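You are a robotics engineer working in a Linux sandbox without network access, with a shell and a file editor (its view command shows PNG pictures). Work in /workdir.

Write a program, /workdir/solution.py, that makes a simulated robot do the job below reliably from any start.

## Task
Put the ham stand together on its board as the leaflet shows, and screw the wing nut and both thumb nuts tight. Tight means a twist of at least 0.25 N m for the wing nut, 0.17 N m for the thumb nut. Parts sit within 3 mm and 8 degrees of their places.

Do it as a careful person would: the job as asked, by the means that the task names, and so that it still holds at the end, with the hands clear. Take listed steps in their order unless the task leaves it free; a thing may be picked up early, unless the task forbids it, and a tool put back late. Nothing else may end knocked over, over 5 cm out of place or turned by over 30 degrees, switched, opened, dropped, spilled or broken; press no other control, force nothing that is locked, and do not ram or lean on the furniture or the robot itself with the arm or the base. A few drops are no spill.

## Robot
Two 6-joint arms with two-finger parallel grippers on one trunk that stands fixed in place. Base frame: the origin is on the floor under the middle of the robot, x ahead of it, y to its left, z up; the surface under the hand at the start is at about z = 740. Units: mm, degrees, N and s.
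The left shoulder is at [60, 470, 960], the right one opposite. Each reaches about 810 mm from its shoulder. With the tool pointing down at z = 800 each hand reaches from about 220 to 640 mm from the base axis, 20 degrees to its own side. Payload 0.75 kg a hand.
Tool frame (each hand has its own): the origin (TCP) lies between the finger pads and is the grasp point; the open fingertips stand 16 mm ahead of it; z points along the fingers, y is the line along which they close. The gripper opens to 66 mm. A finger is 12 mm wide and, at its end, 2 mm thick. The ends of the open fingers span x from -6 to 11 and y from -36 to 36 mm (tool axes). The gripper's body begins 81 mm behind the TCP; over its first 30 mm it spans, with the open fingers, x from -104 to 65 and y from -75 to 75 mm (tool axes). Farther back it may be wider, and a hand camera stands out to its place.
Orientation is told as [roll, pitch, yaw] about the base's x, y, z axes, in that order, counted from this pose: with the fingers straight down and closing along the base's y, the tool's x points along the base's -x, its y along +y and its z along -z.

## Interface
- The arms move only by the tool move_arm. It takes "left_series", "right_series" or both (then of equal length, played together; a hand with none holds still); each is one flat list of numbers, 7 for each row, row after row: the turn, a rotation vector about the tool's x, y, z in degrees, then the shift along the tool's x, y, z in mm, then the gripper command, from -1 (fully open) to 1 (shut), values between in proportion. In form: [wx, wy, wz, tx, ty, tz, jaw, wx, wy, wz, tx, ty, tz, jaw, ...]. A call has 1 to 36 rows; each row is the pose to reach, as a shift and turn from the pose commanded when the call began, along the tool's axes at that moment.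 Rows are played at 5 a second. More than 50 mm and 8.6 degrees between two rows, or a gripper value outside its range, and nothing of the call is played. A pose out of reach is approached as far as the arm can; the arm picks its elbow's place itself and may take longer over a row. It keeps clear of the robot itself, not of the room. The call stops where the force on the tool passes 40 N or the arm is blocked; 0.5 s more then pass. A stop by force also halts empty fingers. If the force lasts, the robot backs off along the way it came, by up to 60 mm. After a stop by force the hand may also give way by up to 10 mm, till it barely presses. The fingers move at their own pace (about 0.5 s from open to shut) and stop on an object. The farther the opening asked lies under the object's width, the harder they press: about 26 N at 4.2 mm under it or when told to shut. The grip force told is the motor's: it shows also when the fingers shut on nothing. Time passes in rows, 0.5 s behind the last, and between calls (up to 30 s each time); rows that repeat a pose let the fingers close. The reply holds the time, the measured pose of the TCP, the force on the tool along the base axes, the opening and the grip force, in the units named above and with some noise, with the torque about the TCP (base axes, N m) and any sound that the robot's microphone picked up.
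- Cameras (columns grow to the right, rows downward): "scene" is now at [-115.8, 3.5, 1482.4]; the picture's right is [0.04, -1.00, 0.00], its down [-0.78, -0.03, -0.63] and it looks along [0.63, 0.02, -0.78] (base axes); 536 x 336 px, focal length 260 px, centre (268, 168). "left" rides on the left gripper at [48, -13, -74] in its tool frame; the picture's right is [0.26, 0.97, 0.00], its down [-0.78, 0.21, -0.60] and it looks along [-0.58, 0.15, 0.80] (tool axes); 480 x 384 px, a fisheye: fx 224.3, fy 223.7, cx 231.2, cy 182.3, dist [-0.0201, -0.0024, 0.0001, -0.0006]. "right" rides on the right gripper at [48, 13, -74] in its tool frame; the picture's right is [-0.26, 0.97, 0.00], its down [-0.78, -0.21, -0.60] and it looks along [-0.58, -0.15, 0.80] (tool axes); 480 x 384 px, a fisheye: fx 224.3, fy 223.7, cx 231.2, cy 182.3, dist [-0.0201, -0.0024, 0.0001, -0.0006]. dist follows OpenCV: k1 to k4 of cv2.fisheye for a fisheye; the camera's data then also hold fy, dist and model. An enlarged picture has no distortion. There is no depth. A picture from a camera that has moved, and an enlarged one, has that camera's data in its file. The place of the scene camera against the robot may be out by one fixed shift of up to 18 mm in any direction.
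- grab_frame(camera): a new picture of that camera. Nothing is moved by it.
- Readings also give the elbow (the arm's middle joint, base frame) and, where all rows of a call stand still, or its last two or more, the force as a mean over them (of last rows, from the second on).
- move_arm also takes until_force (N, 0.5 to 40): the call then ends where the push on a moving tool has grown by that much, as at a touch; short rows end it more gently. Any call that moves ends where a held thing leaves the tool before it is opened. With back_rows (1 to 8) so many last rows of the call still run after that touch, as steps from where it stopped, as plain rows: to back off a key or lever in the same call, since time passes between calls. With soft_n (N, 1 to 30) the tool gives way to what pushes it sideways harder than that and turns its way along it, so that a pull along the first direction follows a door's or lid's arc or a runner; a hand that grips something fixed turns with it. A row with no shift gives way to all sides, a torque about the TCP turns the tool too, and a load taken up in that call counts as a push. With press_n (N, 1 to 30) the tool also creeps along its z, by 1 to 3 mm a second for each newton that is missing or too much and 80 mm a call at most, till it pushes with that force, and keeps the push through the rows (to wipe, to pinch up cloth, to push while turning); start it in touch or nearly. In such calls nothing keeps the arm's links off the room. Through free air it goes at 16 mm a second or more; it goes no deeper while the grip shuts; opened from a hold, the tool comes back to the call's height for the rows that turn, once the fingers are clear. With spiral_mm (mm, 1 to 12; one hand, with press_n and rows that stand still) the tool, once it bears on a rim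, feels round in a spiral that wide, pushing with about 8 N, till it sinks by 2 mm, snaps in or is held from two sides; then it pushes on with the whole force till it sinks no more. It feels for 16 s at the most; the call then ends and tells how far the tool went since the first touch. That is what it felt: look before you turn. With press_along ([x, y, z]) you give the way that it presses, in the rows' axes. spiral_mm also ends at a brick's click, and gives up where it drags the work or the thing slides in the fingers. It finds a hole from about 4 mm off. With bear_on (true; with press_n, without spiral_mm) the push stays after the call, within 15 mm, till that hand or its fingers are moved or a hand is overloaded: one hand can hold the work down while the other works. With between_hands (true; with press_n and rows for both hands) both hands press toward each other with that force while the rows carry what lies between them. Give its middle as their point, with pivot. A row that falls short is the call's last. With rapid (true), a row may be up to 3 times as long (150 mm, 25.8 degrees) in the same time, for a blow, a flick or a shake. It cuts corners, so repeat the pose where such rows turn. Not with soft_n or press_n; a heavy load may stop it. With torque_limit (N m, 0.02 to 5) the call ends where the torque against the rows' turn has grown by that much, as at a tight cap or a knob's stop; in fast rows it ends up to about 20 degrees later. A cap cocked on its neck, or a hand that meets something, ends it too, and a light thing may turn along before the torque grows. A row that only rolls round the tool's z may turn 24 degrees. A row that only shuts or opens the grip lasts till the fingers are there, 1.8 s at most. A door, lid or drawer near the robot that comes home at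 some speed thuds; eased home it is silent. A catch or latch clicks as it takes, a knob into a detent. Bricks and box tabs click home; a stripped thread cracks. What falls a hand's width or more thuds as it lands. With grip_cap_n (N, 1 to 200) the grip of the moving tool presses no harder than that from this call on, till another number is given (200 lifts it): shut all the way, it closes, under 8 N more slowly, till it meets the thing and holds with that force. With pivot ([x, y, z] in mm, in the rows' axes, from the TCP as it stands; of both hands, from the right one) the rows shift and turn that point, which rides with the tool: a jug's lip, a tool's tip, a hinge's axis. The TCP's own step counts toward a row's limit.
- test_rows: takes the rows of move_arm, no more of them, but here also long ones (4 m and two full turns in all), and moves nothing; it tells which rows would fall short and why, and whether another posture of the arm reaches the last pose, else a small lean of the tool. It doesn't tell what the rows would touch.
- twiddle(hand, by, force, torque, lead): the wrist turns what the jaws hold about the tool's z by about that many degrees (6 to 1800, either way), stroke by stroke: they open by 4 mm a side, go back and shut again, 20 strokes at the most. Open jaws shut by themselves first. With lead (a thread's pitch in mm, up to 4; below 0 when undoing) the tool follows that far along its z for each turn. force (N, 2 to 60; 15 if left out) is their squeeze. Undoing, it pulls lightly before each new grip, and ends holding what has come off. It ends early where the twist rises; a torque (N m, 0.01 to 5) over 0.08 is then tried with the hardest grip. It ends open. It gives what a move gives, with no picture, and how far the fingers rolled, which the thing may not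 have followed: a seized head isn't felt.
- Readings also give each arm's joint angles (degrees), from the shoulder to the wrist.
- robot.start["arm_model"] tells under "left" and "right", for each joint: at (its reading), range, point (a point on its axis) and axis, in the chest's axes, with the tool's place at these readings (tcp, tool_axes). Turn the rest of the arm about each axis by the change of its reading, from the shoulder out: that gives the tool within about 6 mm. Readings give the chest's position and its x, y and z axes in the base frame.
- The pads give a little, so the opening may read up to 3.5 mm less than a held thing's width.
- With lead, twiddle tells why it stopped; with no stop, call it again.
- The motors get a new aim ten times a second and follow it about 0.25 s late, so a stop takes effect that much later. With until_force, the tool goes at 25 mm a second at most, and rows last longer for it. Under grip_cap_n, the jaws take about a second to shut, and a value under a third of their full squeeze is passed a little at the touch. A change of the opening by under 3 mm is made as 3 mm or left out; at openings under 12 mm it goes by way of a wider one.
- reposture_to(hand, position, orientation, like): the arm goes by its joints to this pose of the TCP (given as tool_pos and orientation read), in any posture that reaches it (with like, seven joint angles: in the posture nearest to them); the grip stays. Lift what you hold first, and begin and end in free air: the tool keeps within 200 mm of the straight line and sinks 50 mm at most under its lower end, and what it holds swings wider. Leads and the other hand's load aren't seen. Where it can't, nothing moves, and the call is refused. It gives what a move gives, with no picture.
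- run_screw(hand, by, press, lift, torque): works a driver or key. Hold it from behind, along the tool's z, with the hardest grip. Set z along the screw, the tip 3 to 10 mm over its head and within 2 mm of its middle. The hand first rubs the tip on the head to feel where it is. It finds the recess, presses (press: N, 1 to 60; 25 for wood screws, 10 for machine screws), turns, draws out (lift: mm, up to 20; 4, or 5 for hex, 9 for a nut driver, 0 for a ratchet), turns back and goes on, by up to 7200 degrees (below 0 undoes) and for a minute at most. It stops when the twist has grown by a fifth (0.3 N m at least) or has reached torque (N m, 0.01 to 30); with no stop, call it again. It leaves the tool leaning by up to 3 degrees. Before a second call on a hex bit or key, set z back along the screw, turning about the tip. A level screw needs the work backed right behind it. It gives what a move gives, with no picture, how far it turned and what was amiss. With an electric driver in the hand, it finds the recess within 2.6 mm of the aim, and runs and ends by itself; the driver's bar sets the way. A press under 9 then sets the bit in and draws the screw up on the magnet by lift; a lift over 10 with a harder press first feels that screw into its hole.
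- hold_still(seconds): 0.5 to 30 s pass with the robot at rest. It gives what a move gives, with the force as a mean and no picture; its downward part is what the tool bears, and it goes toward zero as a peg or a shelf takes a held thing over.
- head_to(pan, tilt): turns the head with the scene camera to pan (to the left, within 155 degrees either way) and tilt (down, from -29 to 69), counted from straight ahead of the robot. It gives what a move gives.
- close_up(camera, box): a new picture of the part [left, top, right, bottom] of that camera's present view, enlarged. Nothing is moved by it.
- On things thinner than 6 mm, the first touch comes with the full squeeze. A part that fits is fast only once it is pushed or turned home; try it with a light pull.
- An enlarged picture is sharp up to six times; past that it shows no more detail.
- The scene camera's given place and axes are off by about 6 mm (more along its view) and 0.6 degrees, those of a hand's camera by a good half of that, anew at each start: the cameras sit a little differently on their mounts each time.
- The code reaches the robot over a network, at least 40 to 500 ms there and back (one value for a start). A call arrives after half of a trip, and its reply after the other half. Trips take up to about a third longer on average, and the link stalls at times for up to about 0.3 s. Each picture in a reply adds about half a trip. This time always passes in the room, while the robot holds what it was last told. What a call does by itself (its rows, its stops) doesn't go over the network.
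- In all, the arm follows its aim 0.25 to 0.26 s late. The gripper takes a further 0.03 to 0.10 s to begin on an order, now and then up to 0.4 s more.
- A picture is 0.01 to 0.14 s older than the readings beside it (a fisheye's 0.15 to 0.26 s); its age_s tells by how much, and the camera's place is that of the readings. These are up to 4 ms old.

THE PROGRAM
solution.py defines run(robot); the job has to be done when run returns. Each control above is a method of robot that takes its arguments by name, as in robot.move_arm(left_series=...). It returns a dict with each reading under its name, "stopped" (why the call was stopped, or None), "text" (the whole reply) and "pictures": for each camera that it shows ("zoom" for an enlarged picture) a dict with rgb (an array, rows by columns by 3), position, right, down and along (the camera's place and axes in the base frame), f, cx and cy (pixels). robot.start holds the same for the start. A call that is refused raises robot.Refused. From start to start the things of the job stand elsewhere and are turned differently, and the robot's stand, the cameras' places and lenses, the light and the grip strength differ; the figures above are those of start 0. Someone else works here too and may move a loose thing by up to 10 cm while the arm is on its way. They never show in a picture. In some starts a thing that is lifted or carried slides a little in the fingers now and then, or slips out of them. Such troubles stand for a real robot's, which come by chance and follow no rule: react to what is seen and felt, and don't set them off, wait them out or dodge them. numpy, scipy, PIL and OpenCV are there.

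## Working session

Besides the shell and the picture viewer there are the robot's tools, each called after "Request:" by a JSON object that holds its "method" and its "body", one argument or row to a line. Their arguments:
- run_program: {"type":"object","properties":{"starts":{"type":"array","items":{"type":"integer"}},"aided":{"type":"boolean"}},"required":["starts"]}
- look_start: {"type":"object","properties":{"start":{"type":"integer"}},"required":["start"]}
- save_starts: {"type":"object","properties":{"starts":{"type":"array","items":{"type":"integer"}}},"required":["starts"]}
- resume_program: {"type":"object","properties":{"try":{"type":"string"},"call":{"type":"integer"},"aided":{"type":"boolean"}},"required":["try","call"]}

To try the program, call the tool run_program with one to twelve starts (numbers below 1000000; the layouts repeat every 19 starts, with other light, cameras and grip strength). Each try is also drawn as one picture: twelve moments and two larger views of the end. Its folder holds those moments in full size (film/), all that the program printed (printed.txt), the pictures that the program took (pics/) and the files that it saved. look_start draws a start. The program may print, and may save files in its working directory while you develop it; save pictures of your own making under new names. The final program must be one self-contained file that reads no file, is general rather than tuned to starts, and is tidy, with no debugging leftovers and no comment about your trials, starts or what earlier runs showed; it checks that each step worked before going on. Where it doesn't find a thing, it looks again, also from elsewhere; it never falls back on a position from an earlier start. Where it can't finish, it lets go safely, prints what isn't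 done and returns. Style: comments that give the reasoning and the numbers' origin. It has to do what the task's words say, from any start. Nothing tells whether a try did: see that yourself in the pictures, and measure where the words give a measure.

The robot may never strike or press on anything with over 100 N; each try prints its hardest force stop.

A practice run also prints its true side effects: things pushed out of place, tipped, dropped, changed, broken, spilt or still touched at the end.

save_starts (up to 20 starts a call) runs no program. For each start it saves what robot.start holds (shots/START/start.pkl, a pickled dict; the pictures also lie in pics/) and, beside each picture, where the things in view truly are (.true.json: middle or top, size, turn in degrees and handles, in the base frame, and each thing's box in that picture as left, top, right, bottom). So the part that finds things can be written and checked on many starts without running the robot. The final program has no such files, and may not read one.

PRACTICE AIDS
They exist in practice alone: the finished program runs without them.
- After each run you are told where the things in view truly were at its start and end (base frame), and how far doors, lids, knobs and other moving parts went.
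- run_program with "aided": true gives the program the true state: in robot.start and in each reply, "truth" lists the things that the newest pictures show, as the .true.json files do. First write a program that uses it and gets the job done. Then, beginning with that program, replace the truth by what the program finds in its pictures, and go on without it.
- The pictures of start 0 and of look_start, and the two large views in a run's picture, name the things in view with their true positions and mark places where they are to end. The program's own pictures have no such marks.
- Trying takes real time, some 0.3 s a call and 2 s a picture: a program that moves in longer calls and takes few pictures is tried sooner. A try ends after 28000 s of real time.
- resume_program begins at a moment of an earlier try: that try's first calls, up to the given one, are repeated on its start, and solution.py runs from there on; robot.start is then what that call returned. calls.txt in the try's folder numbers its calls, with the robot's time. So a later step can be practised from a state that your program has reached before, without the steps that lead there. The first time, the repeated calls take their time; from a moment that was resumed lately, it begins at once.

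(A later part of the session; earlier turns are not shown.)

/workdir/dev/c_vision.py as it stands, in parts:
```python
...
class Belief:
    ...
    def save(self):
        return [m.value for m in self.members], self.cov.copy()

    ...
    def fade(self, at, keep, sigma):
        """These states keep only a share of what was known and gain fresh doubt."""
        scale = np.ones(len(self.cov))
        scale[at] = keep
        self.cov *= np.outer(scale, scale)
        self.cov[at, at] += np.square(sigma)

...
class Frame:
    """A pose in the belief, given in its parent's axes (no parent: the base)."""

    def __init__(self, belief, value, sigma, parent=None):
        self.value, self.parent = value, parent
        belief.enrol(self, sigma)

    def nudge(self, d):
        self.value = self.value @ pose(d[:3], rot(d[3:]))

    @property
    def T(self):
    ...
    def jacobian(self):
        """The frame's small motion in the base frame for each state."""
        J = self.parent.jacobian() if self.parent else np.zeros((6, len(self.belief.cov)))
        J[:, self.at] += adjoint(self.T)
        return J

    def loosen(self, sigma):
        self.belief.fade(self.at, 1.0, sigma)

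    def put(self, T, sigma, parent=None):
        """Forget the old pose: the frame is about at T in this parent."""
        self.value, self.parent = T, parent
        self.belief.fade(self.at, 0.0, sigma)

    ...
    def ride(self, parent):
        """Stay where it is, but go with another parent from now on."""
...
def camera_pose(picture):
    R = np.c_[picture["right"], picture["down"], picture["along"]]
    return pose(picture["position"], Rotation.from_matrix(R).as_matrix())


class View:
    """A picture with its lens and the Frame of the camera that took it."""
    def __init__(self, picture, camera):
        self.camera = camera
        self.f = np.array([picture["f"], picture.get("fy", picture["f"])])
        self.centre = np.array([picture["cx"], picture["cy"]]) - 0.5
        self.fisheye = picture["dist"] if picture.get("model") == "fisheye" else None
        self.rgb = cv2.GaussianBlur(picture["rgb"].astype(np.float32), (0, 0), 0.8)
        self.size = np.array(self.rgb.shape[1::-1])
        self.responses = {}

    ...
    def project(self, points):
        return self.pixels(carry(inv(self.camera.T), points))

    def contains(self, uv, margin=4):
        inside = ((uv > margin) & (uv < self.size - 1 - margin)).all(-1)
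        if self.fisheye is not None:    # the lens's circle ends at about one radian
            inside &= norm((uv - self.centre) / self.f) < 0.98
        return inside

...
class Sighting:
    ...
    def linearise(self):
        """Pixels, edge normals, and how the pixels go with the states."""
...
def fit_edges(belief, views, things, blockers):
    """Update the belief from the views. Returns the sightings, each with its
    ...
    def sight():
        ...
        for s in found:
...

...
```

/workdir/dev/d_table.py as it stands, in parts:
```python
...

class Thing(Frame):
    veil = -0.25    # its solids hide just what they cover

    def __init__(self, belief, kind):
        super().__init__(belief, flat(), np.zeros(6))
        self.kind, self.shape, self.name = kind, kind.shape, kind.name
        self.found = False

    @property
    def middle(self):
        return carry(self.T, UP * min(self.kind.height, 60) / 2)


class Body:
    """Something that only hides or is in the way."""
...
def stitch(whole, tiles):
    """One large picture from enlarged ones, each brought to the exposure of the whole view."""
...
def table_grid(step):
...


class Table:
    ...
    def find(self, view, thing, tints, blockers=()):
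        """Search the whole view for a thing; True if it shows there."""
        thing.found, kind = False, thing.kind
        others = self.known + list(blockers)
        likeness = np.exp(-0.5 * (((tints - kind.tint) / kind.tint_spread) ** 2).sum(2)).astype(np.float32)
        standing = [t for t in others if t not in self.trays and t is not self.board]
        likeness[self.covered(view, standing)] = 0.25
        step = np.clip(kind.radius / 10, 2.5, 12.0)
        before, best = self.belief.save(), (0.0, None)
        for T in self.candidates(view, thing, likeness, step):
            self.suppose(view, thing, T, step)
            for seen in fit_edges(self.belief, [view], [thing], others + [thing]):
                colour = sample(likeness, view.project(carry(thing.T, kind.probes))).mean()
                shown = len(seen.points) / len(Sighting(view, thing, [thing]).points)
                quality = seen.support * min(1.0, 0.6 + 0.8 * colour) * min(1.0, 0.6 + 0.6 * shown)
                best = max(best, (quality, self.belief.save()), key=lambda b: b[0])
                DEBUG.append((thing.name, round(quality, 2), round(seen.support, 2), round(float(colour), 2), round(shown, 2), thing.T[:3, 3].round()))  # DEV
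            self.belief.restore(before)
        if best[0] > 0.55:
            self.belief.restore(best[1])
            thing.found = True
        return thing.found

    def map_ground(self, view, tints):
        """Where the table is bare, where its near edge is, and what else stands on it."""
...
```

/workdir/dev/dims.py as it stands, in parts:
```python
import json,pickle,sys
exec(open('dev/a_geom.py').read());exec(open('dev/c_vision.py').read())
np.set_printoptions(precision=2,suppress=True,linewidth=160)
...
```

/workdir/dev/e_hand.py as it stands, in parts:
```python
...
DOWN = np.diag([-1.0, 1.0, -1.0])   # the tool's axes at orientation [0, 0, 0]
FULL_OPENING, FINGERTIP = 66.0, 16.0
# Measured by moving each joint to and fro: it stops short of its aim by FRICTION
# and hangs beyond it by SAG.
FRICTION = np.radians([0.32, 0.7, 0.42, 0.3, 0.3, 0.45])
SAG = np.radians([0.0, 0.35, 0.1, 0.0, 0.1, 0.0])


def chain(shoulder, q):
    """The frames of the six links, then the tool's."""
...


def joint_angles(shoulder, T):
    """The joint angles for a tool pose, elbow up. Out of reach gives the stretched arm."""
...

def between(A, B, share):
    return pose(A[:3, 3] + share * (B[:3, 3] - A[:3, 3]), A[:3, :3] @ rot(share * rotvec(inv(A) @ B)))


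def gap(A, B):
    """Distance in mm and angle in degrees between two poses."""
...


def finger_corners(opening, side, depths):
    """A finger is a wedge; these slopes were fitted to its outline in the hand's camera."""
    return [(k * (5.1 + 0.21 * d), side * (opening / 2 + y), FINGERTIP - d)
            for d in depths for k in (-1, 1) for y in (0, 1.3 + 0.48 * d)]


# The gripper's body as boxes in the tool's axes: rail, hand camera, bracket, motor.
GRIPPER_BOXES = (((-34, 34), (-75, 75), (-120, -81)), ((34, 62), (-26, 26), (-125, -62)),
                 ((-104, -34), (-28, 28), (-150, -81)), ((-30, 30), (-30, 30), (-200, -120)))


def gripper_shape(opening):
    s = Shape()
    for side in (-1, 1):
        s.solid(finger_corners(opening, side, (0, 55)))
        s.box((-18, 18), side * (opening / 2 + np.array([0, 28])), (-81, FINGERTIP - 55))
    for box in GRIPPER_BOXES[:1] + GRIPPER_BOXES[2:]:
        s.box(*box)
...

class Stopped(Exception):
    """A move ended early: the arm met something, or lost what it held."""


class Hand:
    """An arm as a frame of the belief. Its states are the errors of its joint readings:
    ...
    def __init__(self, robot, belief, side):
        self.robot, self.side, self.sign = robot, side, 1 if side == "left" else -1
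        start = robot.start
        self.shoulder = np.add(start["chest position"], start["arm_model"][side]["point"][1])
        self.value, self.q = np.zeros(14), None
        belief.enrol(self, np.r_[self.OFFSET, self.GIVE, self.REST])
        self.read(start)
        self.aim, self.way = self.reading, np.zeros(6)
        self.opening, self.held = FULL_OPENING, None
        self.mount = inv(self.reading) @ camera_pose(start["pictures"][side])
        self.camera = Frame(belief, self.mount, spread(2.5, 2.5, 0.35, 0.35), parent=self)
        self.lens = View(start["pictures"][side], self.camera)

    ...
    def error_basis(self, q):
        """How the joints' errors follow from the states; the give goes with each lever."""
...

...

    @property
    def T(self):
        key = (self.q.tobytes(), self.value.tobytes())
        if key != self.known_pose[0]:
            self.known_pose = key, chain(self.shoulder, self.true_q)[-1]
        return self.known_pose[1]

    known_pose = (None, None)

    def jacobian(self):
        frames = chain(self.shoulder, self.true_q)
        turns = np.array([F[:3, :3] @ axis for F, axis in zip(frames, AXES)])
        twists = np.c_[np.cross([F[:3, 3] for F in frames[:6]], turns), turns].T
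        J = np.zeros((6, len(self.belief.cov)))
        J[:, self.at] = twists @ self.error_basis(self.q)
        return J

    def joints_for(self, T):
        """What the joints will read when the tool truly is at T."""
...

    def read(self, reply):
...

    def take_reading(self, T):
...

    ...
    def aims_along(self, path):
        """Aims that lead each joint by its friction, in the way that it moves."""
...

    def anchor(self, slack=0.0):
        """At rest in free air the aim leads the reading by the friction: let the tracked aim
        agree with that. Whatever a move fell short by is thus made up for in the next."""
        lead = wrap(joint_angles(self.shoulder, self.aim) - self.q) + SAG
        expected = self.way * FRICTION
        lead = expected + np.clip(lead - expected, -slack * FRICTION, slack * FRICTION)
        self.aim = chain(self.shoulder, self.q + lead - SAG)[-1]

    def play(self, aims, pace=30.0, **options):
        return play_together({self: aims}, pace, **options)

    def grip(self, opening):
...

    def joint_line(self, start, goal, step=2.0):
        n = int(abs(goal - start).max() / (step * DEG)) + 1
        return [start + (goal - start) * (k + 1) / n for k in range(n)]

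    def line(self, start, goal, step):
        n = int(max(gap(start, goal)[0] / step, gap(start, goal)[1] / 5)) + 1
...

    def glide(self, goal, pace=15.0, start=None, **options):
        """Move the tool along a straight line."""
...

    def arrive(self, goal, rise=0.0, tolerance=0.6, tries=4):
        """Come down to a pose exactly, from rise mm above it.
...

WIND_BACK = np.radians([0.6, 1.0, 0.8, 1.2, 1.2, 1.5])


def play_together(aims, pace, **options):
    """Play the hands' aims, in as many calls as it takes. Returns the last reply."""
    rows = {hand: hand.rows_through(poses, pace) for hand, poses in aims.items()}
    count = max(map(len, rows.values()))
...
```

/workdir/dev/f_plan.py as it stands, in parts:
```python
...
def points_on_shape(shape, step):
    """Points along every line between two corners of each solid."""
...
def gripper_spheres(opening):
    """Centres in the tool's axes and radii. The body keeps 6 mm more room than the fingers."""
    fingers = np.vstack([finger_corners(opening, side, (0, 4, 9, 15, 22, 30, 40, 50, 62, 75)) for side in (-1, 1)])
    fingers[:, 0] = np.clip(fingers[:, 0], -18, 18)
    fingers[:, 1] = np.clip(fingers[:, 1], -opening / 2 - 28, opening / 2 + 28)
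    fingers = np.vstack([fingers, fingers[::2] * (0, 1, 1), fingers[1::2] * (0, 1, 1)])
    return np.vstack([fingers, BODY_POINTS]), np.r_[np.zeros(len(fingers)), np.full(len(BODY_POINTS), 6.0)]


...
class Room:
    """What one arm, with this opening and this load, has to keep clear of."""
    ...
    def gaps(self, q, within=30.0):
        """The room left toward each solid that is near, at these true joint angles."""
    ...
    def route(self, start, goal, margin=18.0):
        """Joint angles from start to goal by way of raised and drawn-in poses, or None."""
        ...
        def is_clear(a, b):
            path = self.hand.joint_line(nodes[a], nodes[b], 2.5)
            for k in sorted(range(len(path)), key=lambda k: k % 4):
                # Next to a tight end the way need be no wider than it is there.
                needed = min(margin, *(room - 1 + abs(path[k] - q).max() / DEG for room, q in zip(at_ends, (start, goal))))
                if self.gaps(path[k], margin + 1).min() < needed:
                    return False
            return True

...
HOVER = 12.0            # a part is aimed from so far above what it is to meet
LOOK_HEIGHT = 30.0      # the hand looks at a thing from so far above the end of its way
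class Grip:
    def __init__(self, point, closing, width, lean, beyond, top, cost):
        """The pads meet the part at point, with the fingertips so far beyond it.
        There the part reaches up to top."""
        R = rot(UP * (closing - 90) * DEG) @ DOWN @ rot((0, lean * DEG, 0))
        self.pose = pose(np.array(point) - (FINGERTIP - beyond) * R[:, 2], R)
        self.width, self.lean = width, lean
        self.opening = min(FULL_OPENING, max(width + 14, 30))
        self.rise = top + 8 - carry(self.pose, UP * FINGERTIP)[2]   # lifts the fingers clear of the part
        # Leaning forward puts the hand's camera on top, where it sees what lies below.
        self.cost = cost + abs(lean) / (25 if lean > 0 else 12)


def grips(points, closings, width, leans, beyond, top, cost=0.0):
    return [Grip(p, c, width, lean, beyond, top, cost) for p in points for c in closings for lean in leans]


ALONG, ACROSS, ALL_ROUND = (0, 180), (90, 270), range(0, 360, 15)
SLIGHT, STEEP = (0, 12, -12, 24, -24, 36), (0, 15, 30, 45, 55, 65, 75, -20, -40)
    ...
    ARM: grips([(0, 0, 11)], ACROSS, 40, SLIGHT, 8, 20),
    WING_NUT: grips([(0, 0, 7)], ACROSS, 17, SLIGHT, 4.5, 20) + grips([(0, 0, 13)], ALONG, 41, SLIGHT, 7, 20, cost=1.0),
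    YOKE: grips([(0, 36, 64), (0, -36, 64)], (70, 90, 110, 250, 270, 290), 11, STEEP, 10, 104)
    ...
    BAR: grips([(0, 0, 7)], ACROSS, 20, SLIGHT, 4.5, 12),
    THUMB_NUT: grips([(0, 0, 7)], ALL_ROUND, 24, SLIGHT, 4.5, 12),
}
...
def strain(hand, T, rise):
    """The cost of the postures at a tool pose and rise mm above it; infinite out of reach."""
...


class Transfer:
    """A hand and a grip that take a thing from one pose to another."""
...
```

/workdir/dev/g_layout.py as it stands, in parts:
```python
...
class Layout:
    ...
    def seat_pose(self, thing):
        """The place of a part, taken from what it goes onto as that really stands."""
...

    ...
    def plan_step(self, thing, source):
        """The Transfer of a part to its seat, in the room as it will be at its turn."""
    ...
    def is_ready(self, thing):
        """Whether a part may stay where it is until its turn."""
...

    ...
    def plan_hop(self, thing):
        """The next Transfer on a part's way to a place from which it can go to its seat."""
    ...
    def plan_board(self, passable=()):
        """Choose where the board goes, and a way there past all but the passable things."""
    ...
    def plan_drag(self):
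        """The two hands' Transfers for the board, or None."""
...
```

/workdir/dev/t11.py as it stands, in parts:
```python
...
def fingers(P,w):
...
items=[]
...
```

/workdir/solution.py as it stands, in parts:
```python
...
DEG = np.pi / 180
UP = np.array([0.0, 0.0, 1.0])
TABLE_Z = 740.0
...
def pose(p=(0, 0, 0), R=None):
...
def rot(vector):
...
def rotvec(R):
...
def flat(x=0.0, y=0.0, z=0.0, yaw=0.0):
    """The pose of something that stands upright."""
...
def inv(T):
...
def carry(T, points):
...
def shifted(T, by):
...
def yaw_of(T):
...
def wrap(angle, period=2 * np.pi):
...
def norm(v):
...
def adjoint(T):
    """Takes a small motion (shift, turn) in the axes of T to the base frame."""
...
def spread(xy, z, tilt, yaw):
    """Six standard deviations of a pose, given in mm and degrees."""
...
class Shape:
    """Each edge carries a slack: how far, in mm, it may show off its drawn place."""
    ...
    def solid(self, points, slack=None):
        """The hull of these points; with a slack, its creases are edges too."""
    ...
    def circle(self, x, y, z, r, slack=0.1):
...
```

View /tmp/m.png

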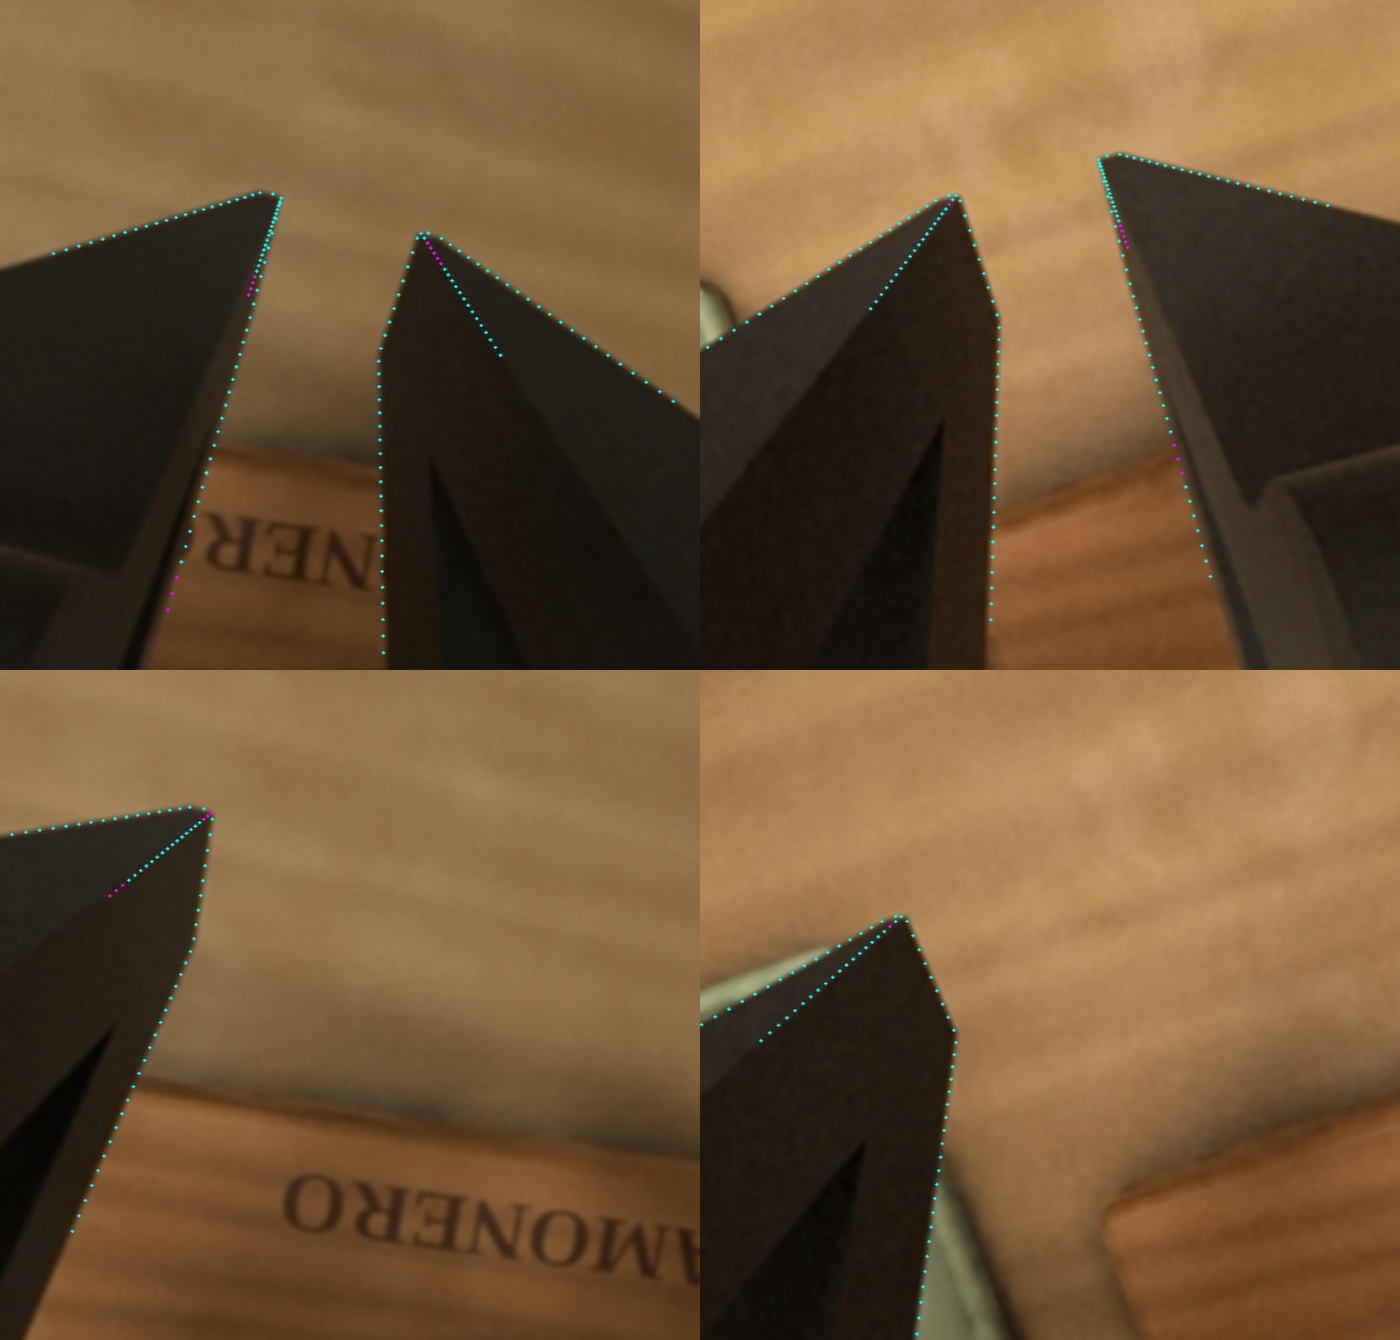

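```bash
cd /workdir
python3 - <<'E'
import re
p='dev/e_hand.py';s=open(p).read()
s=s.replace('''FULL_OPENING, FINGERTIP = 66.0, 16.0
''','''FULL_OPENING, FINGERTIP = 66.0, 15.6
PAD_X = 3.5     # the middle of the fingertips lies so far off the tool's z axis
''')
s=s.replace('''SAG = np.radians([0.0, 0.35, 0.1, 0.0, 0.1, 0.0])
''','''SAG = np.radians([0.0, 0.35, 0.1, 0.0, 0.1, 0.0])
WIND_BACK = np.radians([0.6, 1.0, 0.8, 1.2, 1.2, 1.5])     # enough to take up each joint's slack
JOINT_PACE = np.radians([2.5, 2.5, 2.5, 5, 5, 6])          # in one row of a free move
''')
s=s.replace('''

WIND_BACK = np.radians([0.6, 1.0, 0.8, 1.2, 1.2, 1.5])


def play''','''

def play''')
a=s.index('def finger_corners');b=s.index("# The gripper's body")
s=s[:a]+'''def finger_corners(opening, side, depths):
    """A finger is a wedge; these slopes were fitted to its outline in the hand's camera."""
    return [(x, side * (opening / 2 + y), FINGERTIP - d)
            for d in depths for x in (-1.3 - 0.34 * d, 9.0 + 0.185 * d) for y in (0.088 * d - 0.06, 1.21 + 0.467 * d)]


def fingertips_shape(opening):
    s = Shape()
    for side in (-1, 1):
        corners = finger_corners(opening, side, (0, 24))
        s.solid(corners)
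        for a, b in ((0, 2), (2, 3), (0, 4), (3, 7)):   # the edges of its outline
            s.line(corners[a], corners[b], 0.15)
    return s


'''+s[b:]
s=s.replace('''class Stopped(Exception):
''','''class Trouble(Exception):
    """A step didn't work out; it may on another try."""


class Stopped(Trouble):
''')
s=s.replace("self.value, self.q = np.zeros(14), None\n","self.value, self.q, self.known_pose = np.zeros(14), None, (None, None)\n")
s=s.replace('''    known_pose = (None, None)

''','')
s=s.replace("spread(2.5, 2.5, 0.35, 0.35), parent=self)\n","spread(2.5, 3.4, 0.35, 0.35), parent=self)\n        self.fingers = Frame(belief, np.eye(4), np.zeros(6), parent=self)\n")
s=s.replace('''    def joint_line(self, start, goal, step=2.0):
        n = int(abs(goal - start).max() / (step * DEG)) + 1
        return [start + (goal - start) * (k + 1) / n for k in range(n)]

''','''    def follow(self, way):
        """Go through these true joint angles, halting at each so as not to cut the corner."""
        path = [q for a, b in zip(way, way[1:]) for q in joint_line(a, b) + [b]]
        self.play(self.aims_along([q - self.error_basis(q) @ self.value for q in path + path[-1:]]), 40.0)
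        self.anchor()

''')
s=s.replace('''def between(A, B, share):''','''def joint_line(start, goal):
    n = int((abs(goal - start) / JOINT_PACE).max()) + 1
    return [start + (goal - start) * (k + 1) / n for k in range(n)]


def between(A, B, share):''')
s=s.replace('''    def anchor(self, slack=0.0):''','''    def anchor(self):''')
s=s.replace('''        lead = wrap(joint_angles(self.shoulder, self.aim) - self.q) + SAG
        expected = self.way * FRICTION
        lead = expected + np.clip(lead - expected, -slack * FRICTION, slack * FRICTION)
        self.aim = chain(self.shoulder, self.q + lead - SAG)[-1]
''','''        self.aim = chain(self.shoulder, self.q + self.way * FRICTION - SAG)[-1]
''')
open(p,'w').write(s)

p='dev/f_plan.py';s=open(p).read()
s=s.replace("path = self.hand.joint_line(nodes[a], nodes[b], 2.5)","path = joint_line(nodes[a], nodes[b])")
s=s.replace("    fingers = np.vstack([fingers, fingers[::2] * (0, 1, 1), fingers[1::2] * (0, 1, 1)])\n","    fingers = np.vstack([fingers, fingers * (0, 1, 1) + (PAD_X, 0, 0)])\n")
s=s.replace('''    def __init__(self, point, closing, width, lean, beyond, top, cost):
        """The pads meet the part at point, with the fingertips so far beyond it.
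        There the part reaches up to top."""
        R = rot(UP * (closing - 90) * DEG) @ DOWN @ rot((0, lean * DEG, 0))
        self.pose = pose(np.array(point) - (FINGERTIP - beyond) * R[:, 2], R)
''','''    def __init__(self, point, closing, width, lean, beyond, top, cost=0.0, pad_x=PAD_X):
        """The pads meet the part at point, with the fingertips so far beyond it.
        There the part reaches up to top."""
        R = rot(UP * (closing - 90) * DEG) @ DOWN @ rot((0, lean * DEG, 0))
        self.contact = np.array([pad_x, 0, FINGERTIP - beyond])
        self.pose = pose(np.array(point) - R @ self.contact, R)
''')
s=s.replace('''def grips(points, closings, width, leans, beyond, top, cost=0.0):
    return [Grip(p, c, width, lean, beyond, top, cost) for''','''def grips(points, closings, width, leans, beyond, top, **more):
    return [Grip(p, c, width, lean, beyond, top, **more) for''')
s=s.replace("THUMB_NUT: grips([(0, 0, 7)], ALL_ROUND, 24, SLIGHT, 4.5, 12),","THUMB_NUT: grips([(0, 0, 7)], ALL_ROUND, 24, SLIGHT, 4.5, 12, pad_x=2.0),")
s=s.replace("WING_NUT: grips([(0, 0, 7)], ACROSS, 17, SLIGHT, 4.5, 20) +","WING_NUT: grips([(0, 0, 7)], ACROSS, 17, SLIGHT, 4.5, 20, pad_x=2.0)\n    +")
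s+='''

def vantage(room, point, distance, bearing=0.0):
    """A tool pose from which the hand's camera sees a point from above and from about
    this distance; bearing turns the line of sight from the arm's own direction."""
    hand, options = room.hand, []
    ahead = np.arctan2(*(point - hand.shoulder)[1::-1])
    for turn, lean, stretch in itertools.product((0, -25, 25), (0, 15, 30, 45), (1, 1.3, 1.7, 2.2)):
        R = rot(UP * (ahead + (bearing + turn) * DEG)) @ DOWN @ rot((0, lean * DEG, 0))
        # The point shows above the fingers in the picture, where they hide nothing.
        T = pose(point - R @ (hand.mount[:3, 3] + stretch * distance * np.array([-0.2, 0, 0.98])), R)
        options.append((strain(hand, T, 0) + abs(turn) / 25 + lean / 30 + 3 * (stretch - 1), T))
    for cost, T in sorted(options, key=lambda o: o[0]):
        if cost < np.inf and room.gaps(joint_angles(hand.shoulder, T), 46).min() > 45:
            return T
    return None
'''
open(p,'w').write(s)

p='dev/c_vision.py';s=open(p).read()
s=s.replace('''    def loosen(self, sigma):
        self.belief.fade(self.at, 1.0, sigma)
''','''    def loosen(self, sigma, about=None):
        """Add doubt along the frame's own axes, or those of a pose in its parent."""
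        A = np.eye(6) if about is None else adjoint(inv(self.value) @ about)
        self.belief.cov[np.ix_(self.at, self.at)] += A * np.square(sigma) @ A.T

    def doubt(self, other, point):
        """The largest standard deviation of a point of this frame against another frame."""
        J = np.c_[np.eye(3), np.cross(point, np.eye(3))] @ (self.jacobian() - other.jacobian())
        return np.sqrt(max(0.0, np.linalg.eigvalsh(J @ self.belief.cov @ J.T)[-1]))
''')
s=s.replace('''    """A pose in the belief, given in its parent's axes (no parent: the base)."""
''','''    """A pose in the belief, given in its parent's axes (no parent: the base)."""
    veil = -0.25    # if it has a shape, that hides just what it covers
''')
open(p,'w').write(s)
p='dev/d_table.py';s=open(p).read()
s=s.replace('''class Thing(Frame):
    veil = -0.25    # its solids hide just what they cover

''','''class Thing(Frame):
''')
s=s.replace("                DEBUG.append((thing.name, round(quality, 2), round(seen.support, 2), round(float(colour), 2), round(shown, 2), thing.T[:3, 3].round()))  # DEV\n","")
s=s.replace('''        if best[0] > 0.55:
''','''        note("find", thing.name, round(best[0], 2), level=2)  # DEV
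        if best[0] > 0.55:
''')
open(p,'w').write(s)
E
cat > dev/h_eyes.py <<'E'


# ---------------------------------------------------------------------------
# Looking: enlarged pictures of just what matters, fitted into the belief
# ---------------------------------------------------------------------------
class Eyes:
    """Takes the pictures. Like a Hand it has a side, a camera and a lens: the scene camera's."""
    side = "scene"

    def __init__(self, robot, table, hands):
        self.robot, self.table, self.hands, self.belief = robot, table, hands, table.belief
        robot.head_to(pan=0, tilt=52)
        picture = robot.grab_frame(camera="scene")["pictures"]["scene"]
        self.camera = Frame(self.belief, camera_pose(picture), spread(12, 12, 0.6, 0.6))
        self.lens = View(picture, self.camera)

    def enlarge(self, source, low, high):
        box = np.r_[np.maximum(np.floor(low), 0), np.minimum(np.ceil(high), source.lens.size)]
        picture = self.robot.close_up(camera=source.side, box=[int(x) for x in box])["pictures"]["zoom"]
        if source is not self:      # the picture tells the newest reading of the arm
            source.take_reading(camera_pose(picture) @ inv(source.mount))
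        return picture

    def survey(self):
        """The whole table, stitched from six enlarged pictures."""
        whole = self.robot.grab_frame(camera="scene")["pictures"]["scene"]
        grid = table_grid(20).reshape(-1, 3)
        uv = np.clip(self.lens.project(np.vstack([grid, grid[grid[:, 0] < 580] + 170 * UP])), 0, self.lens.size)
        us, vs = (np.linspace(uv[:, k].min(), uv[:, k].max(), n + 1) for k, n in ((0, 3), (1, 2)))
        tiles = [self.enlarge(self, (us[i] - 2, vs[j] - 2), (us[i + 1] + 2, vs[j + 1] + 2))
                 for i in range(3) for j in range(2)]
        return View(stitch(whole, tiles), self.camera)

    def zoom(self, source, points, margin):
        """A view of these points with so many mm about them, or None if they are out of sight."""
        lens = source.lens
        uv = lens.project(np.reshape(points, (-1, 1, 3)) + margin * np.vstack([np.eye(3), -np.eye(3)])).reshape(-1, 2)
        if lens.contains(uv).mean() < 0.2:
            return None
        uv = np.clip(uv, 0, lens.size)
        shape = lens.size if source is self else np.full(2, lens.size.min())
        size = shape * np.clip((np.ptp(uv, axis=0) / shape).max(), 1 / 6, 1)    # sharp up to six times
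        low = np.clip((uv.min(0) + uv.max(0) - size) / 2, 0, lens.size - size)
        return View(self.enlarge(source, low, low + size), source.camera)

    def blockers(self):
        return self.table.known + [body for hand in self.hands for body in hand.bodies()]

    def see(self, view, things, least=0.55, blockers=None):
        """Learn from a view if it shows the things where the belief allows them to be."""
        if view is None:
            return False
        before = self.belief.save()
        was = [t.T for t in things]  # DEV
        sightings = fit_edges(self.belief, [view], things, blockers or self.blockers())
        counts = [len(s.points) for s in sightings]
        support = np.average([s.support for s in sightings], weights=counts) if sum(counts) >= 15 else 0.0
        record(self, view, things, sightings, support, was, before)  # DEV
        if support < least:
            self.belief.restore(before)
        return support >= least

    def insist(self, view, things, sigmas, about=None):
        """See the things, allowing the first to have moved by each sigma in turn."""
        for sigma in sigmas:
            before = self.belief.save()
            things[0].loosen(sigma, about)
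            if self.see(view, things):
                return True
            self.belief.restore(before)
        return False

    def outline(self, thing):
        return carry(thing.T, np.vstack(thing.shape.corners))

    def look_at(self, source, thing):
        """Whether a loose thing is still about where it was; if so, its pose is sharpened."""
        margin = 8 + 3 * thing.doubt(source.camera, thing.middle)
        turn = bool(thing.kind.period)
        return self.insist(self.zoom(source, self.outline(thing), margin), [thing],
                           [spread(0.3, 0.05, 0.05, 0.5 * turn), spread(4, 1, 2, 10 * turn)])

    def learn_mount(self, hand):
        """Find where the hand's camera sits against the fingers, from a narrow and a wide opening."""
        for opening in (60, 20, 60):
            hand.grip(opening)
            hand.fingers.shape, hand.fingers.name = fingertips_shape(hand.width), "fingers"
            points = carry(hand.T, np.vstack(hand.fingers.shape.corners))
            view = self.zoom(hand, points, 2 + 3 * hand.fingers.doubt(hand.camera, hand.T[:3, 3]))
            self.see(view, [hand.fingers], 0.7, [hand.fingers])
        return hand.fingers.doubt(hand.camera, hand.T[:3, 3]) < 0.7
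E
cat > dev/i_job.py <<'E'


# ---------------------------------------------------------------------------
# The job
# ---------------------------------------------------------------------------
class Job:
    def __init__(self, robot):
        self.robot, self.belief = robot, Belief()
        self.hands = [Hand(robot, self.belief, side) for side in ("left", "right")]
        self.table = Table(self.belief)
        self.layout = Layout(self.table, self.hands)
        self.eyes = Eyes(robot, self.table, self.hands)
        self.stand = [self.table.board]     # the board and what is on it so far

    # --- Getting about ---
    def other(self, hand):
        return self.hands[hand is self.hands[0]]

    def room(self, hand):
        load = carry(hand.held.value, points_on_shape(hand.held.shape, 12)) if hand.held else None
        bodies = self.layout.bodies(hand.held) + self.other(hand).bodies()
        return Room(hand, bodies, max(hand.width, hand.opening), load)

    def travel(self, hand, goal):
        room, target = self.room(hand), joint_angles(hand.shoulder, goal)
        way = room.route(hand.true_q, target) or room.route(hand.true_q, target, 6.0)
        if way is None:
            raise Trouble(f"the {hand.side} hand finds no free way")
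        note("travel", hand.side, goal[:3, 3].round(), "via", len(way) - 2, level=2)  # DEV
        hand.follow(way)

    def park(self, hand):
        """Out of the other hand's way and of the scene camera's view."""
        goal = pose((250, 560 * hand.sign, 1100), DOWN)
        if gap(hand.T, goal)[0] > 50:
            self.travel(hand, goal)

    # --- Finding ---
    def get_bearings(self):
        table = self.table
        unknown = Shape()
        unknown.box((150, 900), (-700, 700), (TABLE_Z, TABLE_Z + ROD_TOP + 10))     # all that the table may hold
        table.clutter = [Body(np.eye(4), unknown)]
        for hand in self.hands:
            self.park(hand)
        view = self.eyes.survey()
        tints = table.tints(view)
        for thing in table.things:
            table.find(view, thing, tints)
        table.map_ground(view, tints)
        for hand in self.hands:
            self.introduce(hand)
        table.map_ground(view, tints)
        note("ground", table.edge, "board", table.board.T[:3, 3].round(1), yaw_of(table.board.T) / DEG)  # DEV

    def introduce(self, hand):
        """Let a hand learn its camera's mount and, from the board, its joints' errors."""
        board = self.table.board
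        ends = [carry(board.T, (x, 0, BOARD_TOP)) for x in (-110, 90)]
        point = min(ends, key=lambda p: norm(p - hand.shoulder))
        for bearing in (-35, 35):
            goal = vantage(self.room(hand), point, 240, bearing)
            if goal is not None:
                self.travel(hand, goal)
                self.eyes.see(self.eyes.zoom(hand, point, 170), [board])
                if hand.fingers.doubt(hand.camera, hand.T[:3, 3]) > 0.7:
                    self.eyes.learn_mount(hand)
        self.park(hand)

    # --- Taking and setting down ---
    def close_in(self, hand, thing, grip, look):
        """Bring the open fingers about a thing, guided by look(), and shut them."""
        hand.arrive(shifted(thing.T @ grip.pose, UP * grip.rise), 10, tolerance=2.5, tries=2)
        for attempt in range(4):
            if not look() and attempt == 0:
                raise Trouble(f"the {thing.name} is out of sight")
            if hand.miss(thing.T @ grip.pose) < 1.3:
                break
            hand.arrive(thing.T @ grip.pose, grip.rise, tolerance=0.9, tries=3)
        note("grasp", thing.name, "miss", carry(inv(hand.T) @ thing.T @ grip.pose, grip.contact) - grip.contact, gap(hand.T, thing.T @ grip.pose)[1], level=2)  # DEV
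        hand.grip(0)
        note("width", hand.width, "of", grip.width, level=2)  # DEV
        if not -5 < hand.width - grip.width < 2.5:
            raise Trouble(f"the grip on the {thing.name} failed")

    def fetch(self, thing, plan):
        """Take up a thing with the hand and the grip that plan() chooses; returns that Transfer."""
        transfer = plan()
        if transfer is None:
            raise Trouble(f"no hand can take the {thing.name}")
        hand, grip = transfer.hand, transfer.grip
        note("fetch", thing.name, hand.side, "lean", grip.lean, "w", grip.width, "cost", round(transfer.cost, 1), thing.T[:3, 3].round(), "to", transfer.target[:3, 3].round())  # DEV
        self.park(self.other(hand))
        hand.opening = grip.opening
        self.travel(hand, shifted(thing.T @ grip.pose, UP * (grip.rise + LOOK_HEIGHT)))
        if not self.eyes.look_at(hand, thing):
            raise Trouble(f"the {thing.name} is out of sight")
        self.close_in(hand, thing, grip, lambda: self.eyes.look_at(hand, thing))
        # The jaws centre the thing and square it up; along the pads it stays where it was.
        contact = pose(grip.contact)
        off = inv(hand.T @ contact) @ thing.T @ grip.pose @ contact
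        off = pose(off[:3, 3] * (1, 0, 1), rot(rotvec(off) * (0, 1, 0)))
        thing.put(contact @ off @ inv(grip.pose @ contact), np.zeros(6), hand)
        thing.loosen(np.r_[1.0, 0.4, 1.0, np.radians([1.2, 1.5, 1.2])], contact)
        hand.held, hand.contact = thing, contact
        hand.glide(shifted(hand.T, UP * 35), 7.0)
        hand.anchor()
        self.check_load(hand, self.eyes.zoom(hand, self.eyes.outline(thing), 10))
        return transfer

    def check_load(self, hand, view):
        """See how the held thing lies; it can slide along the pads and turn between them."""
        sigmas = [np.r_[mm, 0.05 * mm, mm, np.radians([0.2, 1.5, 0.3]) * mm] for mm in (0.5, 4.0)]
        if not self.eyes.insist(view, [hand.held], sigmas, hand.contact):
            raise Trouble(f"the {hand.held.name} isn't in the hand as it should be")
        note("in hand", carry(hand.held.value, (0, 0, 0)).round(1), level=3)  # DEV

    def let_go(self, hand, grip, parent=None):
        thing, hand.held = hand.held, None
        thing.ride(parent)
        thing.loosen(spread(1.0, 0.7, 1.0, 1.5 * bool(thing.kind.period)))
        hand.grip(grip.opening)
        hand.glide(shifted(hand.T, UP * (grip.rise + 15)), 7.0)
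        hand.anchor()
        return thing

    def set_down(self, transfer):
        hand, thing = transfer.hand, transfer.hand.held

        def tool_at(height):
            return shifted(transfer.target, UP * height) @ inv(thing.value)

        self.travel(hand, tool_at(35))
        self.check_load(hand, self.eyes.zoom(hand, self.eyes.outline(thing), 10))
        hand.arrive(tool_at(14), 10, tolerance=2.5, tries=2)
        self.touch_down(hand, tool_at)
        self.let_go(hand, transfer.grip)
        rest = thing.T
        thing.put(flat(*rest[:2, 3], transfer.target[2, 3], yaw_of(rest)), np.zeros(6))
        thing.loosen(spread(6, 0.4, 0.2, 4 * bool(thing.kind.period)))
        if not self.eyes.look_at(hand, thing):
            raise Trouble(f"the {thing.name} isn't where it was put")

    def touch_down(self, hand, tool_at):
        """Lower the hand until it stays some 5 mm behind its aim, which is a push of a few newtons."""
        start = hand.T
        for height in np.arange(0, -21, -4.0):
            hand.glide(tool_at(height), 3.5, start)
            start = tool_at(height)
            note("touch", height, (hand.T[:3, 3] - start[:3, 3]).round(1), level=2)  # DEV
            if hand.T[2, 3] - start[2, 3] > 4:
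                return
        raise Trouble("nothing met the hand on its way down")

    def hop(self, thing):
        self.set_down(self.fetch(thing, lambda: self.layout.plan_hop(thing)))

    def drag_board(self):
        board, layout = self.table.board, self.layout
        pair = layout.plan_drag()
        if pair is None:
            raise Trouble("the board can't be taken")
        note("drag", [(t.grip.lean, round(t.cost, 1)) for t in pair], layout.way[-1][:3, 3].round(), yaw_of(layout.way[-1]) / DEG)  # DEV
        for transfer in pair:
            hand, grip = transfer.hand, transfer.grip
            hand.opening = grip.opening
            self.travel(hand, shifted(board.T @ grip.pose, UP * min(grip.rise + LOOK_HEIGHT, 45)))
            self.look_at_stand(hand, carry(board.T @ grip.pose, grip.contact), 120)
            self.close_in(hand, board, grip, lambda: self.look_at_stand(hand, carry(board.T @ grip.pose, grip.contact), 70))
        holds = {hand: inv(board.T) @ hand.T for hand in self.hands}
        poses = [board.T] + layout.way
        poses = [between(a, b, share) for a, b in zip(poses, poses[1:]) for share in np.linspace(0, 1, 25)[1:]]
        play_together({hand: hand.aims_along([hand.joints_for(T @ hold) for T in poses]) for hand, hold in holds.items()}, 12.0)
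        board.value, layout.way = poses[-1], []
        board.loosen(spread(8, 0.2, 0.05, 2))
        for transfer in pair:
            transfer.hand.grip(transfer.grip.opening)
        self.look_at_stand(self.eyes, board.T[:3, 3], 230)
        for transfer in pair:
            transfer.hand.glide(shifted(transfer.hand.T, UP * 40), 7.0)
            transfer.hand.anchor()
            self.park(transfer.hand)

    # --- Putting parts on the stand ---
    def look_at_stand(self, source, point, radius):
        return self.see_stand(self.eyes.zoom(source, point, radius))

    def see_stand(self, view):
        """The board slides under a light touch, and takes all that is on it along."""
        return self.eyes.insist(view, self.stand, [spread(0.2, 0.02, 0.01, 0.05), spread(5, 0.2, 0.05, 2)])

    def line_up(self, hand, thing, tool_at):
        """Bring the held part to rest 3 mm over its pins, true to well under their taper."""
        seat = self.layout.seats[thing]
        for attempt in range(7):
            mouth = carry(self.layout.seat_pose(thing), UP * seat.entry)
            below = carry(self.layout.seat_pose(thing), UP * min(0, seat.entry - 50))
            points = np.vstack([self.eyes.outline(thing), mouth, below])
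            view = self.eyes.zoom(hand, points, 35)
            self.check_load(hand, view)
            if not self.see_stand(view):
                raise Trouble("the stand is out of sight")
            self.eyes.see(self.eyes.zoom(self.eyes, points, 20), [thing] + self.stand)
            miss = hand.miss(tool_at(seat.entry + 3))
            note("line up", thing.name, (thing.T[:3, 3] - mouth).round(2), "miss", round(miss, 2), "doubt", thing.doubt(seat.base, mouth), level=2)  # DEV
            if miss < 0.7 + 0.1 * attempt:
                return
            hand.arrive(tool_at(seat.entry + 3), HOVER - 3, tolerance=0.5)

    def height(self, thing):
        """How far a part is over its place."""
        return (inv(self.layout.seat_pose(thing)) @ thing.T)[2, 3]

    def tool_for(self, thing, height):
        return self.layout.seat_pose(thing) @ pose(UP * height) @ inv(thing.value)

    def bring(self, thing):
        """Fetch a part and hold it over its seat."""
        transfer = self.fetch(thing, lambda: self.layout.plan_step(thing, thing.T))
        thing.turn(-yaw_of(inv(self.table.board.T @ self.layout.seats[thing].T) @ transfer.target))
        self.travel(transfer.hand, self.tool_for(thing, self.layout.seats[thing].entry + HOVER))
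        return transfer

    def slide_on(self, hand, thing):
        seat, tool_at = self.layout.seats[thing], functools.partial(self.tool_for, thing)
        for _ in range(4):
            self.line_up(hand, thing, tool_at)
            hand.glide(tool_at(max(seat.entry - 9, -4)), 2.5)
            note("entered", thing.name, self.height(thing), "of", seat.entry, level=2)  # DEV
            if self.height(thing) < seat.entry - 3.5:
                break
            hand.glide(tool_at(seat.entry + HOVER), 5.0)
            hand.anchor()
        else:
            raise Trouble(f"the {thing.name} doesn't go on")
        if seat.entry > 15:
            hand.glide(tool_at(4), 6.0, tool_at(seat.entry - 9))
        self.touch_down(hand, tool_at)
        note("down", thing.name, (inv(self.layout.seat_pose(thing)) @ thing.T)[:3, 3].round(2), level=2)  # DEV

    def fit(self, thing):
        transfer = self.bring(thing)
        hand = transfer.hand
        self.slide_on(hand, thing)
        self.let_go(hand, transfer.grip, self.table.board)
        self.stand.append(thing)
        self.see_stand(self.eyes.zoom(hand, self.eyes.outline(thing), 35))
        self.see_stand(self.eyes.zoom(self.eyes, self.eyes.outline(thing), 35))
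        off = inv(self.table.board.T @ self.layout.seats[thing].T) @ thing.T
        note("fitted", thing.name, off[:3, 3].round(2), (rotvec(off) / DEG).round(2))  # DEV

    def arrange(self):
        table, layout = self.table, self.layout
        layout.plan_board([table.bar, table.wing_nut, *table.nuts])
        for thing in layout.seats:
            for _ in range(3):
                if not layout.is_ready(thing):
                    self.hop(thing)


def run(robot):
    pass
E
cat > dev/z_dev.py <<'E'


# ======================= development harness (not in the final program) =======================
import pickle, time, traceback, glob, os, types
np.set_printoptions(precision=2, suppress=True, linewidth=200)
STATE = types.SimpleNamespace(calls=0, time=0.0, n=0, t0=time.time(), robot=None, reply=None, base=0)


def note(*args, level=1):
    text = " ".join(f"{a:.2f}" if isinstance(a, (float, np.floating)) else str(a) for a in args)
    with open("log.txt", "a") as f:
        f.write(f"{STATE.calls:4d} {STATE.time:6.1f} {time.time() - STATE.t0:5.0f} {'  ' * level}{text}\n")
    if level == 0:
        print(text)


def record(eyes, view, things, sightings, support, was, before):
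    STATE.n += 1
    source = next((h.side for h in eyes.hands if h.camera is view.camera), "scene")
    im = np.clip(view.rgb, 0, 255).astype(np.uint8)[..., ::-1].copy()
    im = cv2.resize(im, None, fx=1.5, fy=1.5, interpolation=cv2.INTER_CUBIC)
    for s in sightings:
        s.linearise()
        for (u, v), k in zip(s.uv, s.matched):
            cv2.circle(im, (int(((u + .5) * 1.5 - .5) * 16), int(((v + .5) * 1.5 - .5) * 16)), 16, (255, 255, 0) if k > .5 else (255, 0, 255), -1, cv2.LINE_AA, 4)
    cv2.putText(im, f"{STATE.n} {source} {things[0].name} {support:.2f}", (5, 20), 0, .7, (255, 255, 255), 2)
    cv2.imwrite(f"v{STATE.n:03d}.jpg", im, [cv2.IMWRITE_JPEG_QUALITY, 85])
    after = eyes.belief.save()
    rel = lambda: [inv(view.camera.T) @ t.T for t in things]
    b = rel(); eyes.belief.restore(before); a = rel(); eyes.belief.restore(after)
    note(f"v{STATE.n}", source, f"{support:.2f}", " ".join(f"{s.thing.name}:{len(s.points)}:{s.support:.2f}" for s in sightings),
         "moved", np.array(gap(a[0], b[0])), level=3)


class Logged:
    def __init__(self, robot):
        self._robot, self.start, self.Refused = robot, robot.start, robot.Refused

    def __getattr__(self, name):
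        def call(**kw):
            r = getattr(self._robot, name)(**kw)
            STATE.calls += 1
            if "time" in r:
                STATE.time, STATE.reply = r["time"], r
            if r.get("truth"):
                STATE.truth = r["truth"]
            if r.get("stopped"):
                note("STOPPED", name, r["stopped"])
            return r
        return call


def _globals():
    g = {}
    for k, v in globals().items():
        if isinstance(v, (type, Kind)) and not k.startswith("_") and (isinstance(v, Kind) or v.__module__ == Job.__module__):
            g[k] = v
            if isinstance(v, Kind):
                g[k + ".shape"] = v.shape
    return g


def checkpoint(name, obj):
    ids = {id(v): k for k, v in _globals().items()}

    class P(pickle.Pickler):
        def persistent_id(self, o):
            return "robot" if isinstance(o, Logged) else ids.get(id(o))

        def reducer_override(self, o):
            if type(o).__name__ in ids.values() and not isinstance(o, type):
                d = dict(o.__dict__)
                if isinstance(o, View):
                    d["responses"], d["rgb"] = {}, None
                return object.__new__, (type(o),), d
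            return NotImplemented
    with open(f"ck_{name}.pkl", "wb") as f:
        P(f).dump((STATE.calls, obj))
    note("checkpoint", name, STATE.calls)


def restore(path, robot):
    g = _globals()

    class U(pickle.Unpickler):
        def persistent_load(self, k):
            return robot if k == "robot" else g[k]
    STATE.calls, obj = U(open(path, "rb")).load()
    return obj


def truth(job):
    """True poses of the parts in the board's axes (aided runs)."""
    r = job.robot.grab_frame(camera="scene")
    ts = r.get("truth") or []
    b = next((t for t in ts if "board" in t["name"]), None)
    if b:
        B = flat(*b["centre"][:2], TABLE_Z, b["yaw"] * DEG)
        note("TRUTH board", b["centre"], b["yaw"])
        for t in ts:
            p = carry(inv(B), t["centre"])
            if t is not b and abs(p[1]) < 75 and abs(p[0]) < 220:
                note("TRUTH", t["name"], p.round(1), round(wrap(t.get("yaw", 0) - b["yaw"], 180), 1), {k: v for k, v in t.items() if k not in ("name", "centre", "yaw", "box", "size", "top")})


_run = run


def run(robot):
    robot = STATE.robot = Logged(robot)
    try:
        script(robot)
    except Exception:
        note(traceback.format_exc()[-900:], level=0)
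    note("end", STATE.calls, "calls", STATE.time, "s", round(time.time() - STATE.t0), "real", level=0)


E
cat > dev/build.py <<'E'
import sys,glob,re
mode=sys.argv[1] if len(sys.argv)>1 else 'dev'
s=''.join(open(f).read() for f in sorted(glob.glob('/workdir/dev/[a-k]_*.py')))
if mode=='final':
    s=''.join(l for l in s.splitlines(True) if not l.rstrip().endswith('# DEV'))
else:
    s+=open('/workdir/dev/z_dev.py').read()+open(sys.argv[2] if len(sys.argv)>2 else '/workdir/dev/script.py').read()
compile(s,'solution.py','exec')
open('/workdir/solution.py','w').write(s);print(mode,len(s.splitlines()),'lines')
E
cat > dev/script.py <<'E'
def script(robot):
    job = Job(robot); t = job.table
    job.get_bearings(); checkpoint("bearings", job)
    job.arrange(); checkpoint("arranged", job)
    if job.layout.way: job.drag_board()
    for th in (t.cradle, t.dish, t.upright, t.arm):
        checkpoint(th.name, job); job.fit(th); truth(job)
    checkpoint("wing", job)
E
python3 dev/build.py; head -c 1500 shots/0/pics/*scene*.true.json; head -5 runs/009_start2/calls.txt
```

```text
dev 1953 lines
{"time_s": 0.0, "things": [{"name": "ham stand board", "centre": [524.0, -22.0, 844.0], "size": [440.0, 150.0, 208.0], "yaw": -89.0, "tilt": 0, "foot_top_z": [740.0, 948.0], "box": [220, 142, 345, 180]}, {"name": "hip cradle", "centre": [501.0, -389.0, 765.0], "size": [94.0, 94.0, 39.0], "yaw": -91.0, "tilt": 0, "foot_top_z": [746.0, 784.0], "box": [370, 154, 396, 174]}, {"name": "drip dish", "centre": [522.0, 312.0, 756.0], "size": [58.0, 58.0, 20.0], "yaw": 92.0, "tilt": 0, "foot_top_z": [746.0, 766.0], "box": [185, 154, 201, 168]}, {"name": "dark upright", "centre": [480.0, 446.0, 822.0], "size": [50.0, 40.0, 152.0], "yaw": 76.0, "tilt": 0, "foot_top_z": [746.0, 898.0], "box": [131,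 139, 164, 176]}, {"name": "stand arm", "centre": [414.0, 368.0, 756.0], "size": [180.0, 40.0, 20.0], "yaw": -86.0, "tilt": 0, "foot_top_z": [746.0, 766.0], "box": [143, 177, 198, 191]}, {"name": "hoof yoke", "centre": [493.0, -315.0, 800.0], "size": [16.0, 84.0, 104.0], "yaw": -90.0, "tilt": 0, "foot_top_z": [748.0, 852.0], "box": [359, 144, 373, 177]}, {"name": "clamp bar", "centre": [318.0, -270.0, 746.0], "size": [96.0, 20.0, 12.0], "yaw": -117.0, "tilt": 0, "foot_top_z": [740.0, 752.0], "box": [343, 204, 375, 223]}, {"name": "wing nut", "centre": [489.0, 383.0, 756.0], "size": [41.0, 17.0, 20.0], "yaw": 114.0, "tilt": 0, "foot_top_z": [746.0, 766.0], "box": [166, 164, 178, 171]}, {"name": "thumb nut", "centre": [338.0, -369.0, 746.0], "size": [25.0, 25.0, 12.0], "yaw": 136.0, "tilt": 0, "fo1 4.4 s move_arm
2 5.9 s move_arm
3 7.5 s move_arm
4 9.0 s move_arm
5 10.6 s move_arm
```

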